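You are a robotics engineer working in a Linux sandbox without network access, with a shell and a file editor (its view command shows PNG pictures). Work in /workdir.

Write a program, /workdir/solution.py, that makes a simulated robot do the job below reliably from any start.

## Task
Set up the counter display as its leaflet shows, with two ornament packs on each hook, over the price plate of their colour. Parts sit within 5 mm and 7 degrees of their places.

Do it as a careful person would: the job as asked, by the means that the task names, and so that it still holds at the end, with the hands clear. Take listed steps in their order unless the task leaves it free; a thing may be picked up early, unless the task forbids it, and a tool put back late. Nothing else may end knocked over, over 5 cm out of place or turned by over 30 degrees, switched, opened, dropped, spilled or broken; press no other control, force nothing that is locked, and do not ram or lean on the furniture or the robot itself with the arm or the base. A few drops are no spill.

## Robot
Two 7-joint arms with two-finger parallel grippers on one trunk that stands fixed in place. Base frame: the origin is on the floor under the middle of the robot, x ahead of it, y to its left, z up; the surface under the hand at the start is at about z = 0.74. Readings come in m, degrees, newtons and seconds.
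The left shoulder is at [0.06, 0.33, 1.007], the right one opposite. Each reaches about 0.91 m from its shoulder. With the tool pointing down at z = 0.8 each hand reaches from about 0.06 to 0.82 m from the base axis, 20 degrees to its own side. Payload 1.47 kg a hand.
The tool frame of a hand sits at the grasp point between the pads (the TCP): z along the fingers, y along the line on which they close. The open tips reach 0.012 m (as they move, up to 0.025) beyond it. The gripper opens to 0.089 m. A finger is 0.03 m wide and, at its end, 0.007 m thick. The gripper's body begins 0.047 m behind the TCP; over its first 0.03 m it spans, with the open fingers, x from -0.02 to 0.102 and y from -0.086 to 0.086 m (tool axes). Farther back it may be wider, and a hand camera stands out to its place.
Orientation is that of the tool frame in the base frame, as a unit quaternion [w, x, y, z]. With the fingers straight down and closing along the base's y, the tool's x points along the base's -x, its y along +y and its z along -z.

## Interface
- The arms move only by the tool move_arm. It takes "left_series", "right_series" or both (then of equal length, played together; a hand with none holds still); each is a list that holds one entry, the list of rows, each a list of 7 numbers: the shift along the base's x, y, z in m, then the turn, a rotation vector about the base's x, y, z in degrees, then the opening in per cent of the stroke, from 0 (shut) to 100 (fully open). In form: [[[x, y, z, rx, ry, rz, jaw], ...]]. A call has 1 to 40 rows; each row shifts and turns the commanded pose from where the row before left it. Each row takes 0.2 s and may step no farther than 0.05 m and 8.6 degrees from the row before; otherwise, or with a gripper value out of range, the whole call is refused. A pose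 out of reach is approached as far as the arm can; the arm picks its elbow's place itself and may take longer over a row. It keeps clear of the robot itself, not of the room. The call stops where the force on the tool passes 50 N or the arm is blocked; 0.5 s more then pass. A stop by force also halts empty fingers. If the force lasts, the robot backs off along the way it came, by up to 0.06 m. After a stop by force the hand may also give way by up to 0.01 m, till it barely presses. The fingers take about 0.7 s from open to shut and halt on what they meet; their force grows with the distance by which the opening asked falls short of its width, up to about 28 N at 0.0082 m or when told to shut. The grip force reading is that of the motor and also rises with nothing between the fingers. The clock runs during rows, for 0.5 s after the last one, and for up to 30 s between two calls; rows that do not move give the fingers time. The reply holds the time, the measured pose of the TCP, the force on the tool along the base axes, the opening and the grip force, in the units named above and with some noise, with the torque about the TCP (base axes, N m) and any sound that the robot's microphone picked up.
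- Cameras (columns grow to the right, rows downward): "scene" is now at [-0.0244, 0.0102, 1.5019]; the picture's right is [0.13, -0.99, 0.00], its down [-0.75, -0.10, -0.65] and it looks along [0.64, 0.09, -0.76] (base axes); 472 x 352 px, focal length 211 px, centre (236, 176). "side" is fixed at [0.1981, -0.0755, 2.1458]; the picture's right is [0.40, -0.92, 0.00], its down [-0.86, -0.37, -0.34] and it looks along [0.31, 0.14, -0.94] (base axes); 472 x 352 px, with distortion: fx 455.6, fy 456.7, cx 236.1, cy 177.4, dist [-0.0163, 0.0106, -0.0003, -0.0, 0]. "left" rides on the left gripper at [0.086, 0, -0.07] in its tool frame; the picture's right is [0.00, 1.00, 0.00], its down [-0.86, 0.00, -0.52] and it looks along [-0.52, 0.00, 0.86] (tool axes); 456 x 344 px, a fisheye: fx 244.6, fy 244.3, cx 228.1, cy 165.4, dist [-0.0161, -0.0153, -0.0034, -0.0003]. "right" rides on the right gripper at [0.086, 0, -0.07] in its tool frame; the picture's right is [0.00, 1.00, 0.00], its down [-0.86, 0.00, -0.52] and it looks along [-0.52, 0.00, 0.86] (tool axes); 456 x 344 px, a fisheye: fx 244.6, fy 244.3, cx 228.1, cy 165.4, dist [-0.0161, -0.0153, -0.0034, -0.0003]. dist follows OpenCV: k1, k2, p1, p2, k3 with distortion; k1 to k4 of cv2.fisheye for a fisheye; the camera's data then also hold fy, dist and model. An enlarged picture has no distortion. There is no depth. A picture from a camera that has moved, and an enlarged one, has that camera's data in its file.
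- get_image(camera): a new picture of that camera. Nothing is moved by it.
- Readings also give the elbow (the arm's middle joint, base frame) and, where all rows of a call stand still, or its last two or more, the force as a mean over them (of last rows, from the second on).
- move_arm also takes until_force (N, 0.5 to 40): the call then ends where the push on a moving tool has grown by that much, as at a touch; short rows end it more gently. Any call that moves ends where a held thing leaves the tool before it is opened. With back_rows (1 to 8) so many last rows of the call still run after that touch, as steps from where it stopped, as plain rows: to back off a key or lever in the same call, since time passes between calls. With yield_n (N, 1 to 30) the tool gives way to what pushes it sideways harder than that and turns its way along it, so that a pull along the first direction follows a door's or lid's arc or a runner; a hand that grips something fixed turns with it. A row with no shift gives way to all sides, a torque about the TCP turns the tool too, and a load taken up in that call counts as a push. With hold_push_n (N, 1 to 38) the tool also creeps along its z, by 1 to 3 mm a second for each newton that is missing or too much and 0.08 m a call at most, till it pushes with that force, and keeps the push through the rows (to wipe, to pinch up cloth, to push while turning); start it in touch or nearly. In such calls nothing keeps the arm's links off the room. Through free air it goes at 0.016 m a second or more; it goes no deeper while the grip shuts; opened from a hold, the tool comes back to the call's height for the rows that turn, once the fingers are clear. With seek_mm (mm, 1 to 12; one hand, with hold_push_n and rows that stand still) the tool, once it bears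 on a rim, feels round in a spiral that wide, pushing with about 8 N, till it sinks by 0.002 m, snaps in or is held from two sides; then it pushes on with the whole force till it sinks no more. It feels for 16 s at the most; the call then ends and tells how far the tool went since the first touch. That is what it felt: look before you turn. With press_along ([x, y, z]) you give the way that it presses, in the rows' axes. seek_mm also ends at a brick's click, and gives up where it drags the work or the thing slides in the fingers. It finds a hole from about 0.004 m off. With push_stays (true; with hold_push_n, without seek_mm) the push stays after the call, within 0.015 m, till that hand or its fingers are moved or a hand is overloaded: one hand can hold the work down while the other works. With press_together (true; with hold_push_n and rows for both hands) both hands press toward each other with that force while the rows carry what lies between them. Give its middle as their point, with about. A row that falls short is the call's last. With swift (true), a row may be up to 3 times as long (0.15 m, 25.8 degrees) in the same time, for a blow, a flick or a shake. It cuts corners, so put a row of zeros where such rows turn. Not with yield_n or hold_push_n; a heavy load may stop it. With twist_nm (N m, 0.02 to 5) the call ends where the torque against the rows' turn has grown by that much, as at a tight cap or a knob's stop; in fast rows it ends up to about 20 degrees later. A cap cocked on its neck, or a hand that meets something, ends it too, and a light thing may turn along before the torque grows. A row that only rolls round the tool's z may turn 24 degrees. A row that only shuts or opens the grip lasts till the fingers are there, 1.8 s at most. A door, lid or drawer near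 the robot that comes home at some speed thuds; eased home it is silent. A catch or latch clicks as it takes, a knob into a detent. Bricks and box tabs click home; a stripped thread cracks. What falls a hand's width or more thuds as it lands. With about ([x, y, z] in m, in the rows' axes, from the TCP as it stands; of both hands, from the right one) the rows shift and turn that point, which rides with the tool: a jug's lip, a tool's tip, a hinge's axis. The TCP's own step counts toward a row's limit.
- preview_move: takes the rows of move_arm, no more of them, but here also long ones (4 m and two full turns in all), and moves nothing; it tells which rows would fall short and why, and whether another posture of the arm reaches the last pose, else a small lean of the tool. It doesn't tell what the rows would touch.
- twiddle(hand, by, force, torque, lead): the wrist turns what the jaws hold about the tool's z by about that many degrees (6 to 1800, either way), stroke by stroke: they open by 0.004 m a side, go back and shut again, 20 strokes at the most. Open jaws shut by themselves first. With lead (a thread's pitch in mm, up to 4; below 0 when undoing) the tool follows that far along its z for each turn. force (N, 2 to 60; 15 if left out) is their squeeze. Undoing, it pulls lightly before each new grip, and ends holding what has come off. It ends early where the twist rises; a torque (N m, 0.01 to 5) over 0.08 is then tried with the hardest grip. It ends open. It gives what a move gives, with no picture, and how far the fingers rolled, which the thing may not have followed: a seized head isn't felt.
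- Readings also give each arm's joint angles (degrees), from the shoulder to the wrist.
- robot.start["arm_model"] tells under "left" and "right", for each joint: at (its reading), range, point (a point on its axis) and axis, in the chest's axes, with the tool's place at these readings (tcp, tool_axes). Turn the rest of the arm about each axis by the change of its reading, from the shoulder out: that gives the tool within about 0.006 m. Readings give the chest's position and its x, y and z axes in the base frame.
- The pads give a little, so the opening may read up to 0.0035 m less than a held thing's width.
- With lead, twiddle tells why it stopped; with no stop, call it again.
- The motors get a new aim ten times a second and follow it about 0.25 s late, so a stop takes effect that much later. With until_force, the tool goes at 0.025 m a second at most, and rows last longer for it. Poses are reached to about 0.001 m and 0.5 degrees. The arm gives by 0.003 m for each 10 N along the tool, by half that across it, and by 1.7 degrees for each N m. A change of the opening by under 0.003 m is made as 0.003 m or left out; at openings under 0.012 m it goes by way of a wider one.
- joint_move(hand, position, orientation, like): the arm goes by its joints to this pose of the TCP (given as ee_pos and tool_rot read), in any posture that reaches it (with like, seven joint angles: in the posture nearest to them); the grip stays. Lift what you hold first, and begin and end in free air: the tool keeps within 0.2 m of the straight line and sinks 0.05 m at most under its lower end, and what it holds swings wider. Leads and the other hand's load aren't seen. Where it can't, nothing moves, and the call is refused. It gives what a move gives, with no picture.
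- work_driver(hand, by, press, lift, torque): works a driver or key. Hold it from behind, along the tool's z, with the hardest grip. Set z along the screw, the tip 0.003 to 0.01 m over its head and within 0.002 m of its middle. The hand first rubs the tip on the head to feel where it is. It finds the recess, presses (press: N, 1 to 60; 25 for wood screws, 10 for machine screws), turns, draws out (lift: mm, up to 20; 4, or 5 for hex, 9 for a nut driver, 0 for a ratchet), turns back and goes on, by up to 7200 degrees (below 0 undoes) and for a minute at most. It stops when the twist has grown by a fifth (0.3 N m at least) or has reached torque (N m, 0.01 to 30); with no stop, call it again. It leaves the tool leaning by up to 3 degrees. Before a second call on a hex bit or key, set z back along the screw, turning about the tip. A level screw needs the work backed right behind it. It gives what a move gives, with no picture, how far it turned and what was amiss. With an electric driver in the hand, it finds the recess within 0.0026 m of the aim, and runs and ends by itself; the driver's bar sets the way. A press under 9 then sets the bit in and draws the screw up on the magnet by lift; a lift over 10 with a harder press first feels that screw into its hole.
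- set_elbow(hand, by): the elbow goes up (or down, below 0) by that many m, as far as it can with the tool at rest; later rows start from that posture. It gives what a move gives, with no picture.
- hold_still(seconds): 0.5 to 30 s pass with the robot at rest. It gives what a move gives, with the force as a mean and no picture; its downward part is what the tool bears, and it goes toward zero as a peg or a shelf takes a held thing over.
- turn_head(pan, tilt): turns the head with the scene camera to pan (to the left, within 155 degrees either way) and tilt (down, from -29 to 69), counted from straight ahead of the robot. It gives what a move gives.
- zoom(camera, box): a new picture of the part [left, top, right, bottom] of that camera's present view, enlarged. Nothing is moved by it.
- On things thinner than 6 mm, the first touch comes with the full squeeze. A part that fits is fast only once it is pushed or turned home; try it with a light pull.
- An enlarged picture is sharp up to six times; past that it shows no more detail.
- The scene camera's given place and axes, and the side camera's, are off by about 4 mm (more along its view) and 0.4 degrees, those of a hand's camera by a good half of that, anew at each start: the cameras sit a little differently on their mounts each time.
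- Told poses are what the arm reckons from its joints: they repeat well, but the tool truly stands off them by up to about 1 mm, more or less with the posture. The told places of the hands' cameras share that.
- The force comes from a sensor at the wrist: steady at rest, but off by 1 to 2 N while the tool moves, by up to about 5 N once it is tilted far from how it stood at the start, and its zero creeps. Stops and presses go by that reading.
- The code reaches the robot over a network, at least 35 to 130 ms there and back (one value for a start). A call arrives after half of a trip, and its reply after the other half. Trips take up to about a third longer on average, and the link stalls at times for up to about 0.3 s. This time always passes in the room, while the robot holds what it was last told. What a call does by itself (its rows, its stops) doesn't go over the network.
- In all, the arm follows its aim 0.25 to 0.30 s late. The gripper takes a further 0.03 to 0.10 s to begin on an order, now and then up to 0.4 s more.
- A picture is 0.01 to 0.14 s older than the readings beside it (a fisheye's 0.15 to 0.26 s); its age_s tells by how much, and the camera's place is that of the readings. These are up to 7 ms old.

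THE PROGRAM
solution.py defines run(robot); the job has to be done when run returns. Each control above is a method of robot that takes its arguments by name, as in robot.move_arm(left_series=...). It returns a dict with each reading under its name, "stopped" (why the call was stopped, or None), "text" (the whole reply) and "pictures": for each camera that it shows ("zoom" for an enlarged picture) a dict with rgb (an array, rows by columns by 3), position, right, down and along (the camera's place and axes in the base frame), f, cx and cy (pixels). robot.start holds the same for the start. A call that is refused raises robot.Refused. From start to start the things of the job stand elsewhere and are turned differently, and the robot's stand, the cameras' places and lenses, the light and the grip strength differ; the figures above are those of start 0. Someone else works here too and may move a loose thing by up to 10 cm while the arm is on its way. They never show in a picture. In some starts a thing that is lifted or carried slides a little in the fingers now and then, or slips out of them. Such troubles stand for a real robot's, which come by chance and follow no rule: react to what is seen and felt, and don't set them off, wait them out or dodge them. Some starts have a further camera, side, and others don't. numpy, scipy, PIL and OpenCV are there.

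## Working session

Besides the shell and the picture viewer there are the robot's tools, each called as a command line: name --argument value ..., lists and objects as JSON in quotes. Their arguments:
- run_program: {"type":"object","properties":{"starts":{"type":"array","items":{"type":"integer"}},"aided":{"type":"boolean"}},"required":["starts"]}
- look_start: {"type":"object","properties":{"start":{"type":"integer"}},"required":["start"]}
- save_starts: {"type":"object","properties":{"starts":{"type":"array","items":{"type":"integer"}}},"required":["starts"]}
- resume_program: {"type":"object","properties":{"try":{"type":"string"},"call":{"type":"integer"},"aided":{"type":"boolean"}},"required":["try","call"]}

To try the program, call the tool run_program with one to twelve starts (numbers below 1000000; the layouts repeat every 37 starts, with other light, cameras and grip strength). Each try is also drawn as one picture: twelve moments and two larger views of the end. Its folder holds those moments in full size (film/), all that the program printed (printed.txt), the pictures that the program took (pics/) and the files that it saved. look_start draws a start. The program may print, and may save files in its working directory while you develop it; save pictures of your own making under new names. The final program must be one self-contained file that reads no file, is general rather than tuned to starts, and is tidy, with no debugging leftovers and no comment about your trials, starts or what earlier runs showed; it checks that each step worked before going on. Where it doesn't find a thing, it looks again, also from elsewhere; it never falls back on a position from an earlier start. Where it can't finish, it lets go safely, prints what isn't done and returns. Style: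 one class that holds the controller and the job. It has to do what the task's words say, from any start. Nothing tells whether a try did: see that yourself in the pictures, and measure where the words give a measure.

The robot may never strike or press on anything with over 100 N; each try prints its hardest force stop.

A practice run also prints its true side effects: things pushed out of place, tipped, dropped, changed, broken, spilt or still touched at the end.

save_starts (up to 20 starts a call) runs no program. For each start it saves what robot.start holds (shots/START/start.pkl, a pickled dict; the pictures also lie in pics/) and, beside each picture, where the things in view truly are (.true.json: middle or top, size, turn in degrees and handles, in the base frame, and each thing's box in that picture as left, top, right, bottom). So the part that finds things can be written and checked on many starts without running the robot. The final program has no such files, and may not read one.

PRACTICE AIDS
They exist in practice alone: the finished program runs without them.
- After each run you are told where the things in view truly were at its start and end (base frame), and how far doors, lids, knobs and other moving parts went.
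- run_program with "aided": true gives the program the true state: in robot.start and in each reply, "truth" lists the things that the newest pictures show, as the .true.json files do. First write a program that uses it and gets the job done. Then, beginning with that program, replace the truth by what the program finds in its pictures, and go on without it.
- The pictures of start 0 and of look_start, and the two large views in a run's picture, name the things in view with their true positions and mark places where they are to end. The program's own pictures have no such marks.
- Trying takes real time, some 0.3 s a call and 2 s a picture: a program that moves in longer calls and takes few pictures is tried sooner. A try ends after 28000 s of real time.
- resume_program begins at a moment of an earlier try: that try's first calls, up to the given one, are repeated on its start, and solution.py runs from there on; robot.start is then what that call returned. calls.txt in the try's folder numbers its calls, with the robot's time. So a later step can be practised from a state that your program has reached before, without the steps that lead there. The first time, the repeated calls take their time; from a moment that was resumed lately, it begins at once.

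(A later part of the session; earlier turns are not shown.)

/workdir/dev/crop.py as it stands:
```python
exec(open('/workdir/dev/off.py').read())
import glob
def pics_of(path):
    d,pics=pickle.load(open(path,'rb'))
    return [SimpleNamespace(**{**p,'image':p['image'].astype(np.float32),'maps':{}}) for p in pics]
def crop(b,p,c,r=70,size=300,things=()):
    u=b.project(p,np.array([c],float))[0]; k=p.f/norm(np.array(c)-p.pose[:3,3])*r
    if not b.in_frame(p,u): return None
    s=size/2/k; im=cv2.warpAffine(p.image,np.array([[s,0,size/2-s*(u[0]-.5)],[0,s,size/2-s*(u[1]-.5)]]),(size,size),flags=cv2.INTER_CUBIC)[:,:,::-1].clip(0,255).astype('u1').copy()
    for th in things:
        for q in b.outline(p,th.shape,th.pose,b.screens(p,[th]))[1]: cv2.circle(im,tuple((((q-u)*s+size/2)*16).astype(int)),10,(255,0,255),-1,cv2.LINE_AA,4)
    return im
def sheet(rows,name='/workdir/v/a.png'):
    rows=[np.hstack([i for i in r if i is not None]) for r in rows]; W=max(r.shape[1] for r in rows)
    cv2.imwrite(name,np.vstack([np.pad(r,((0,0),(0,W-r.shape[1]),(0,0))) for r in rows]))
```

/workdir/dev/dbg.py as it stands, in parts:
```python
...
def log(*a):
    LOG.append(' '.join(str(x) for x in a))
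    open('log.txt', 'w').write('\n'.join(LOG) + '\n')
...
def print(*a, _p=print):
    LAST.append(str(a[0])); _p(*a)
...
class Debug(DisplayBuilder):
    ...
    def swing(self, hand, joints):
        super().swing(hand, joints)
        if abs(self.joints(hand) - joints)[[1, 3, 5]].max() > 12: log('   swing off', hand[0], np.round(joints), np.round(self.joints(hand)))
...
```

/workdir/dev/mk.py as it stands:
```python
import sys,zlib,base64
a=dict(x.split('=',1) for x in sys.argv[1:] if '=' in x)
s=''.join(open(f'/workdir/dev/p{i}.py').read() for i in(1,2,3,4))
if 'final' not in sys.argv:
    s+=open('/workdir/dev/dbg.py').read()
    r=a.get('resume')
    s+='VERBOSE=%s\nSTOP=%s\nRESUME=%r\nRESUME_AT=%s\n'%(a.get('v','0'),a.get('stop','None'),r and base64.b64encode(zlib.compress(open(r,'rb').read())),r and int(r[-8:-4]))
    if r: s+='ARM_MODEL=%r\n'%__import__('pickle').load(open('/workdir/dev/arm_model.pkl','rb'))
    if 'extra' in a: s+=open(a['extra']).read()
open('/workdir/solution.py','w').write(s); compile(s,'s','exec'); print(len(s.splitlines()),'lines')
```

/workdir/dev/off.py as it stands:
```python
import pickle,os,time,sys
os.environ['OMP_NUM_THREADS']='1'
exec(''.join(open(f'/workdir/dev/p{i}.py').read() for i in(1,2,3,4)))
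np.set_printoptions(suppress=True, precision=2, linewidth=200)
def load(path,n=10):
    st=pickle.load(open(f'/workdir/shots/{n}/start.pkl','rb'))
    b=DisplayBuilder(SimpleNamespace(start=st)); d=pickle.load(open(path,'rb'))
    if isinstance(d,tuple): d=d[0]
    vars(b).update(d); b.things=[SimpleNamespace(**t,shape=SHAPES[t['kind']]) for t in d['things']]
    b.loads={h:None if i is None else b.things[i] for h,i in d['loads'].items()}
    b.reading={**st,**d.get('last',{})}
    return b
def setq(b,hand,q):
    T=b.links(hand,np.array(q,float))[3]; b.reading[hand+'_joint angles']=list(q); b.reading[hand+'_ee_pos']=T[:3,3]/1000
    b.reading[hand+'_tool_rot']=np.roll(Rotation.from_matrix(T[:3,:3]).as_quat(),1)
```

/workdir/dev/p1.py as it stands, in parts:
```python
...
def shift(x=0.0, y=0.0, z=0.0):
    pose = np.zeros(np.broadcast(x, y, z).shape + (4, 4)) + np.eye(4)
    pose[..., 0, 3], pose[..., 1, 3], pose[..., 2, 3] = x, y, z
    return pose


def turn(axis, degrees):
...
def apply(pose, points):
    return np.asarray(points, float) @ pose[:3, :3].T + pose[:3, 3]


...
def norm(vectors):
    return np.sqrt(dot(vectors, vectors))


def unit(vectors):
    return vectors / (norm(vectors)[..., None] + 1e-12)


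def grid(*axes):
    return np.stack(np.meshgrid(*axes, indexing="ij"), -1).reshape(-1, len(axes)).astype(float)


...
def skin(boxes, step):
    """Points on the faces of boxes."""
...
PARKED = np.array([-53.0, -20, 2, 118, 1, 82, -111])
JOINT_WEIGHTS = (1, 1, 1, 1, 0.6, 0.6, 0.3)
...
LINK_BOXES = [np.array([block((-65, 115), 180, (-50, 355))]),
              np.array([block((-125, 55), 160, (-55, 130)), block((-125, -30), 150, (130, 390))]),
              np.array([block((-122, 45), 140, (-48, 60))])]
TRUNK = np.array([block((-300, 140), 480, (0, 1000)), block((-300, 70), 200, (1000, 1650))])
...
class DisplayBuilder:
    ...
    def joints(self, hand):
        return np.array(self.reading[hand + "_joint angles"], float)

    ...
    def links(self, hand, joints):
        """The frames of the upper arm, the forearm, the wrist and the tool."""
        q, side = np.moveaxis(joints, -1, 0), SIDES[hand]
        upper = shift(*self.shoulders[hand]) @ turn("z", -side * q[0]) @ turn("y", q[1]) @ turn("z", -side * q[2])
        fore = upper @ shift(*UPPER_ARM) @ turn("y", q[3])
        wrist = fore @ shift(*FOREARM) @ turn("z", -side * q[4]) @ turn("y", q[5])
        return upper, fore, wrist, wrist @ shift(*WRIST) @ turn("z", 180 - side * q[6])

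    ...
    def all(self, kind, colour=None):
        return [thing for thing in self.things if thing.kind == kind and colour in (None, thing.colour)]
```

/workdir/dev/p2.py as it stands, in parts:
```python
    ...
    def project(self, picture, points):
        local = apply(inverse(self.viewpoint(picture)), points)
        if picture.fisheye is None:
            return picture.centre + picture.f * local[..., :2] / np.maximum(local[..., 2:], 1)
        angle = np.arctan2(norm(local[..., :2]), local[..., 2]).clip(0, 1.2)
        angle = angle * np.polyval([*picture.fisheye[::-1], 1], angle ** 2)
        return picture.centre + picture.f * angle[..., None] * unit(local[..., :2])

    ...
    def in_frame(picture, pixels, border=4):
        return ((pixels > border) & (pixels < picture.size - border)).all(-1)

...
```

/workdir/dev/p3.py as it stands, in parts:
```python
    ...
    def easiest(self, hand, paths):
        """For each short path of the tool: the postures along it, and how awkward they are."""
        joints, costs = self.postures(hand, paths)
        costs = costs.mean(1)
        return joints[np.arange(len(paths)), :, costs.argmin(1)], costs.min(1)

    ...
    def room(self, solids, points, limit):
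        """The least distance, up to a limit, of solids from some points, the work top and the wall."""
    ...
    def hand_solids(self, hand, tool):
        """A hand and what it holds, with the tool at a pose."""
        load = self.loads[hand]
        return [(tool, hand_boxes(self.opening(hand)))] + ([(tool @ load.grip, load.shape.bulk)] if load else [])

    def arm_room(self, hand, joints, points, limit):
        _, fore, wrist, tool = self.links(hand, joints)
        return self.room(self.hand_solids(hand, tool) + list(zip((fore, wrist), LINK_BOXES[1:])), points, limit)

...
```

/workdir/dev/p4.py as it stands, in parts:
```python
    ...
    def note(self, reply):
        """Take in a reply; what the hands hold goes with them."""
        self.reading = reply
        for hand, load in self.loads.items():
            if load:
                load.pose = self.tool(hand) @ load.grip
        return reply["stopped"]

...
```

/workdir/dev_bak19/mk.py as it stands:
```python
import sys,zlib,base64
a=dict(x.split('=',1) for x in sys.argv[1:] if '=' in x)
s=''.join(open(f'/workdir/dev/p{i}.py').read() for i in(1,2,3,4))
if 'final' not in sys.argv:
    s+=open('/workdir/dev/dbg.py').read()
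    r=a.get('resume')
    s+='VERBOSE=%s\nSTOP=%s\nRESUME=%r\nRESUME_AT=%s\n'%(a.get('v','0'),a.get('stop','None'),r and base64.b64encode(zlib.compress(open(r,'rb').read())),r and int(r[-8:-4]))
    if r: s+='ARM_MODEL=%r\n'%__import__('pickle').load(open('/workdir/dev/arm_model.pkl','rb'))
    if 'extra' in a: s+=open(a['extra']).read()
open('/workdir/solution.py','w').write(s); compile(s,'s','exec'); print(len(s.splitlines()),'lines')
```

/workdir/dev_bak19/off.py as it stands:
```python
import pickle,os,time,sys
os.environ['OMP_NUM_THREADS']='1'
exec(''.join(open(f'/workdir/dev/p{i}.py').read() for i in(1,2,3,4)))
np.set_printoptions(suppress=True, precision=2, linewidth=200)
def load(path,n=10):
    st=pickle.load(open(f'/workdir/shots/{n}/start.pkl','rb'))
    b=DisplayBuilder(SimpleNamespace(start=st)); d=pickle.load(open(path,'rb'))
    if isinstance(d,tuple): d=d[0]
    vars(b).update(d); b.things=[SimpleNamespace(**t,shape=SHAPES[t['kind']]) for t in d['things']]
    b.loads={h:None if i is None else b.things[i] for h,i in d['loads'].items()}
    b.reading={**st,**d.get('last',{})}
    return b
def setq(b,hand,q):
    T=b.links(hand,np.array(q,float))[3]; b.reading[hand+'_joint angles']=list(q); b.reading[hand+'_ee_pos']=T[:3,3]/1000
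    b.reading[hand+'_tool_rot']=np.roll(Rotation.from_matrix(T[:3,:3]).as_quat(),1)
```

View /workdir/v/a.png

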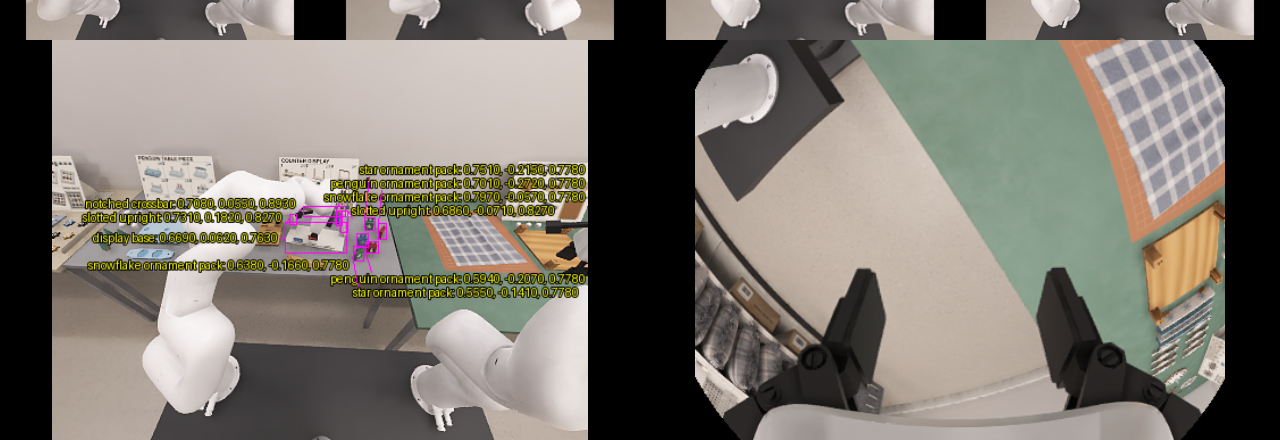

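```bash
cd /workdir/dev; cat > ex2.py <<'E'
def run(robot):
    b=DisplayBuilder(robot); rng=np.random.default_rng(int(abs(robot.start['left_ee_pos'][0])*1e4)); hand='left'
    b.before_wall=lambda p: 900-p[:,0]
    def jm(q,like=True):
        tool=b.links(hand,q)[3]
        try:
            b.note(robot.joint_move(hand=hand, position=(tool[:3, 3] / 1000).tolist(), orientation=np.roll(Rotation.from_matrix(tool[:3, :3]).as_quat(), 1).tolist(), **({'like':q.tolist()} if like else {})))
            return True
        except robot.Refused as e: return False
    b.swing('right',PARKED); b.swing('left',PARKED); data=[]
    P=skin(TRUNK,50); n=0
    while n<170:
        T=shift(rng.uniform(380,780),rng.uniform(-150,450),rng.uniform(960,1020))@turn('z',rng.uniform(0,360))@turn('y',rng.uniform(0,60))@turn('z',rng.uniform(0,360))@turn('x',180)
        q,c=b.easiest(hand,T[None,None]); q=q[0,0]
        if not c[0]<6: continue
        a=b.joints(hand); between=np.linspace(a,q,20)
        if min(b.room(b.hand_solids(hand,b.links(hand,x)[3])+list(zip(b.links(hand,x)[1:3],LINK_BOXES[1:])),P+9999,400) for x in between)<170: continue
        if b.arm_room(hand,q,P,30)<10: continue
        for p in np.linspace(a,q,int(norm((q-a)*JOINT_WEIGHTS)/70)+2)[1:]:
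            q0=b.joints(hand); ok=jm(p); n+=1; extra=None
            if not ok:
                extra=[jm(p),]
                if not extra[0]: extra+=[jm((q0+p)/2), jm(p)]
                log('REF',np.round(q0),np.round(p),extra,'room',round(b.arm_room(hand,p,P,60)))
            dev=b.joints(hand)-p
            data.append((q0,p,b.joints(hand),ok,extra))
            if ok and abs(dev[[1,3,5]]).max()>10: log('DEV',np.round(q0),np.round(p),np.round(b.joints(hand)))
            if not ok and not extra[-1]: break
    pickle.dump(data,open('data.pkl','wb')); log('n',n)
E
python3 mk.py extra=ex2.py
```

```text
1857 lines
```

run_program --starts '[0,10]'

```text
start 0: the program ran to its end; ended at 385 s after 172 calls; force stops 0; side effects: none; picture: runs/022_start0/film.png
truly, at the start (base frame, m): display base middle [0.648, 0.062, 0.763], turned -64.0 degrees; slotted upright middle [0.705, 0.427, 0.82], turned -85.0 degrees; slotted upright middle [0.71, 0.357, 0.82], turned 95.0 degrees; notched crossbar middle [0.48, 0.122, 0.755], turned -92.0 degrees; bar hook middle [0.695, 0.489, 0.755], turned 80.0 degrees; snowflake ornament pack middle [0.827, -0.113, 0.778], turned 155.0 degrees; snowflake ornament pack middle [0.451, -0.103, 0.778], turned 127.0 degrees; price plate middle [0.623, 0.385, 0.76], turned -85.0 degrees; bar hook middle [0.427, 0.26, 0.755], turned -179.0 degrees; penguin ornament pack middle [0.879, -0.194, 0.778], turned -78.0 degrees; penguin ornament pack middle [0.644, -0.236, 0.778], turned -140.0 degrees; price plate middle [0.663, 0.388, 0.76], turned -85.0 degrees; bar hook middle [0.772, 0.462, 0.755], turned 14.0 degrees; star ornament pack middle [0.464, -0.192, 0.778], turned -77.0 degrees; star ornament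 pack middle [0.638, -0.159, 0.778], turned 75.0 degrees; price plate middle [0.583, 0.382, 0.76], turned -85.0 degrees
truly, at the end (base frame, m): display base middle [0.648, 0.062, 0.763], turned -64.0 degrees; slotted upright middle [0.705, 0.427, 0.82], turned -85.0 degrees; slotted upright middle [0.71, 0.357, 0.82], turned 95.0 degrees; notched crossbar middle [0.48, 0.122, 0.755], turned -92.0 degrees; bar hook middle [0.695, 0.489, 0.755], turned 80.0 degrees; snowflake ornament pack middle [0.827, -0.113, 0.778], turned 155.0 degrees; snowflake ornament pack middle [0.451, -0.103, 0.778], turned 127.0 degrees; price plate middle [0.623, 0.385, 0.76], turned -85.0 degrees; bar hook middle [0.427, 0.26, 0.755], turned -179.0 degrees; penguin ornament pack middle [0.879, -0.194, 0.778], turned -78.0 degrees; penguin ornament pack middle [0.644, -0.236, 0.778], turned -140.0 degrees; price plate middle [0.663, 0.388, 0.76], turned -85.0 degrees; bar hook middle [0.772, 0.462, 0.755], turned 14.0 degrees; star ornament pack middle [0.464, -0.192, 0.778], turned -77.0 degrees; star ornament pack middle [0.638, -0.159, 0.778], turned 75.0 degrees; price plate middle [0.583, 0.382, 0.76], turned -85.0 degrees

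start 10: the program ran to its end; ended at 373 s after 172 calls; force stops 0; side effects: none; picture: runs/022_start10/film.png
truly, at the start (base frame, m): display base middle [0.437, -0.092, 0.763], turned -90.0 degrees; slotted upright middle [0.531, 0.166, 0.82], turned -98.0 degrees; slotted upright middle [0.522, 0.097, 0.82], turned 82.0 degrees; notched crossbar middle [0.23, -0.031, 0.751], turned 91.0 degrees; bar hook middle [0.41, 0.283, 0.755], turned -176.0 degrees; snowflake ornament pack middle [0.464, -0.289, 0.778], turned -107.0 degrees; snowflake ornament pack middle [0.49, -0.428, 0.778], turned -46.0 degrees; price plate middle [0.443, 0.143, 0.76], turned -98.0 degrees; bar hook middle [0.271, 0.235, 0.755], turned 54.0 degrees; penguin ornament pack middle [0.714, -0.35, 0.778], turned -83.0 degrees; penguin ornament pack middle [0.373, -0.307, 0.778], turned -35.0 degrees; price plate middle [0.482, 0.137, 0.76], turned -98.0 degrees; bar hook middle [0.547, 0.241, 0.755], turned -98.0 degrees; star ornament pack middle [0.551, -0.101, 0.778], turned -162.0 degrees; star ornament pack middle [0.32, -0.36, 0.778], turned -176.0 degrees; price plate middle [0.403, 0.148, 0.76], turned -98.0 degrees
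truly, at the end (base frame, m): display base middle [0.437, -0.092, 0.763], turned -90.0 degrees; slotted upright middle [0.531, 0.166, 0.82], turned -98.0 degrees; slotted upright middle [0.522, 0.097, 0.82], turned 82.0 degrees; notched crossbar middle [0.23, -0.031, 0.751], turned 91.0 degrees; bar hook middle [0.41, 0.283, 0.755], turned -176.0 degrees; snowflake ornament pack middle [0.464, -0.289, 0.778], turned -107.0 degrees; snowflake ornament pack middle [0.49, -0.428, 0.778], turned -46.0 degrees; price plate middle [0.443, 0.143, 0.76], turned -98.0 degrees; bar hook middle [0.271, 0.235, 0.755], turned 54.0 degrees; penguin ornament pack middle [0.714, -0.35, 0.778], turned -83.0 degrees; penguin ornament pack middle [0.373, -0.307, 0.778], turned -35.0 degrees; price plate middle [0.482, 0.137, 0.76], turned -98.0 degrees; bar hook middle [0.547, 0.241, 0.755], turned -98.0 degrees; star ornament pack middle [0.551, -0.101, 0.778], turned -162.0 degrees; star ornament pack middle [0.32, -0.36, 0.778], turned -176.0 degrees; price plate middle [0.403, 0.148, 0.76], turned -98.0 degrees
```

```bash
cd /workdir; cat runs/022_start*/log.txt | sed 's/  */ /g; s/\. / /g' | head -50; python3 -c "
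import pickle,numpy as np
print(np.array(pickle.load(open('dev/arm_model.pkl','rb'))['left']['range']).T)
for s in (0,10):
    d=pickle.load(open(f'runs/022_start{s}/data.pkl','rb')); e=np.array([x[2]-x[1] for x in d if x[3]]); print(np.percentile(abs(e),[50,90,99],axis=0).round(1))"
```

```text
n 170
n 170
[[-175. -116. -175.   -3. -175.  -95. -175.]
 [ 175.  118.  175.  181.  175.  178.  175.]]
[[ 1.4  0.2  1.6  0.1  0.4  0.2  0.3]
 [ 5.   0.7  4.7  0.3  1.2  0.7  0.9]
 [13.3  2.8 13.3  0.5  3.1  2.3  2.4]]
[[ 1.3  0.2  1.5  0.1  0.4  0.2  0.3]
 [ 4.5  0.7  4.6  0.3  1.2  0.7  0.8]
 [12.2  2.6 12.1  0.6  2.4  2.5  1.2]]
```

```bash
cd /workdir/dev; sed -i 's/rng.uniform(0,60))/rng.uniform(20,90))/; s/if not c\[0\]<6: continue/if not c[0]<9 or q[5]>22: continue/; s/while n<170/while n<110/; s/rng.uniform(380,780)/rng.uniform(500,860)/;s/P+9999,400) for x in between)<170/P+9999,400) for x in between)<130/; s/900-p\[:,0\]/1050-p[:,0]/; s/rng.uniform(960,1020)/rng.uniform(930,1020)/' ex2.py; python3 mk.py extra=ex2.py
```

```text
1857 lines
```

run_program --starts '[0]'

```text
start 0: the program ran to its end; ended at 273 s after 112 calls; force stops 0; side effects: none; picture: runs/023_start0/film.png
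truly, at the start (base frame, m): display base middle [0.648, 0.062, 0.763], turned -64.0 degrees; slotted upright middle [0.705, 0.427, 0.82], turned -85.0 degrees; slotted upright middle [0.71, 0.357, 0.82], turned 95.0 degrees; notched crossbar middle [0.48, 0.122, 0.755], turned -92.0 degrees; bar hook middle [0.695, 0.489, 0.755], turned 80.0 degrees; snowflake ornament pack middle [0.827, -0.113, 0.778], turned 155.0 degrees; snowflake ornament pack middle [0.451, -0.103, 0.778], turned 127.0 degrees; price plate middle [0.623, 0.385, 0.76], turned -85.0 degrees; bar hook middle [0.427, 0.26, 0.755], turned -179.0 degrees; penguin ornament pack middle [0.879, -0.194, 0.778], turned -78.0 degrees; penguin ornament pack middle [0.644, -0.236, 0.778], turned -140.0 degrees; price plate middle [0.663, 0.388, 0.76], turned -85.0 degrees; bar hook middle [0.772, 0.462, 0.755], turned 14.0 degrees; star ornament pack middle [0.464, -0.192, 0.778], turned -77.0 degrees; star ornament pack middle [0.638, -0.159, 0.778], turned 75.0 degrees; price plate middle [0.583, 0.382, 0.76], turned -85.0 degrees
truly, at the end (base frame, m): display base middle [0.648, 0.062, 0.763], turned -64.0 degrees; slotted upright middle [0.704, 0.445, 0.82], turned -83.0 degrees; slotted upright middle [0.713, 0.364, 0.82], turned 97.0 degrees; notched crossbar middle [0.48, 0.122, 0.755], turned -92.0 degrees; bar hook middle [0.695, 0.489, 0.755], turned 80.0 degrees; snowflake ornament pack middle [0.827, -0.113, 0.778], turned 155.0 degrees; snowflake ornament pack middle [0.451, -0.103, 0.778], turned 127.0 degrees; price plate middle [0.624, 0.389, 0.76], turned -83.0 degrees; bar hook middle [0.427, 0.26, 0.755], turned -179.0 degrees; penguin ornament pack middle [0.879, -0.194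, 0.778], turned -78.0 degrees; penguin ornament pack middle [0.644, -0.236, 0.778], turned -140.0 degrees; price plate middle [0.664, 0.393, 0.76], turned -83.0 degrees; bar hook middle [0.772, 0.462, 0.755], turned 14.0 degrees; star ornament pack middle [0.464, -0.192, 0.778], turned -77.0 degrees; star ornament pack middle [0.638, -0.159, 0.778], turned 75.0 degrees; price plate middle [0.585, 0.384, 0.76], turned -83.0 degrees
```

```bash
cd /workdir; cat runs/023_start*/log.txt | sed 's/  */ /g; s/\. / /g' | head -40
```

```text
DEV [ 5 15 8 118 -35 -12 -21.] [ 15 50 1 89 -9 -45 135.] [-15 63 55 90 2 -43 81.]
n 110
```

```bash
cd /workdir/dev; cat > t1.py <<'E'
exec(open('/workdir/dev/crop.py').read())
rows=[]
for s in (40,46,85,39):
    f=sorted(glob.glob(f'/workdir/runs/021_start{s}/search*_0.pkl'))[0]; b=load(sorted(glob.glob(f'/workdir/runs/021_start{s}/state*.pkl'))[0]); ps=pics_of(f); row=[]
    for t in b.all('plate'):
        for sgn in (-1,1):
            G=grid(np.arange(32,-2,-.25),np.arange(-25,25,.25)); P=apply(t.pose,np.c_[-sgn*G[:,1],np.full(len(G),2.0*sgn),G[:,0]])
            best=max(ps,key=lambda p:(b.in_frame(p,b.project(p,P[:1]))[0])*sgn*unit(p.pose[:3,3]-P[0])@t.pose[:3,1])
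            u=b.project(best,P).reshape(136,200,2).astype('f4')-.5
            row.append(cv2.remap(best.image,u,None,cv2.INTER_CUBIC)[:,:,::-1].clip(0,255).astype('u1'))
    rows.append(row)
sheet(rows)
E
python3 t1.py
```

```text
(no output)
```

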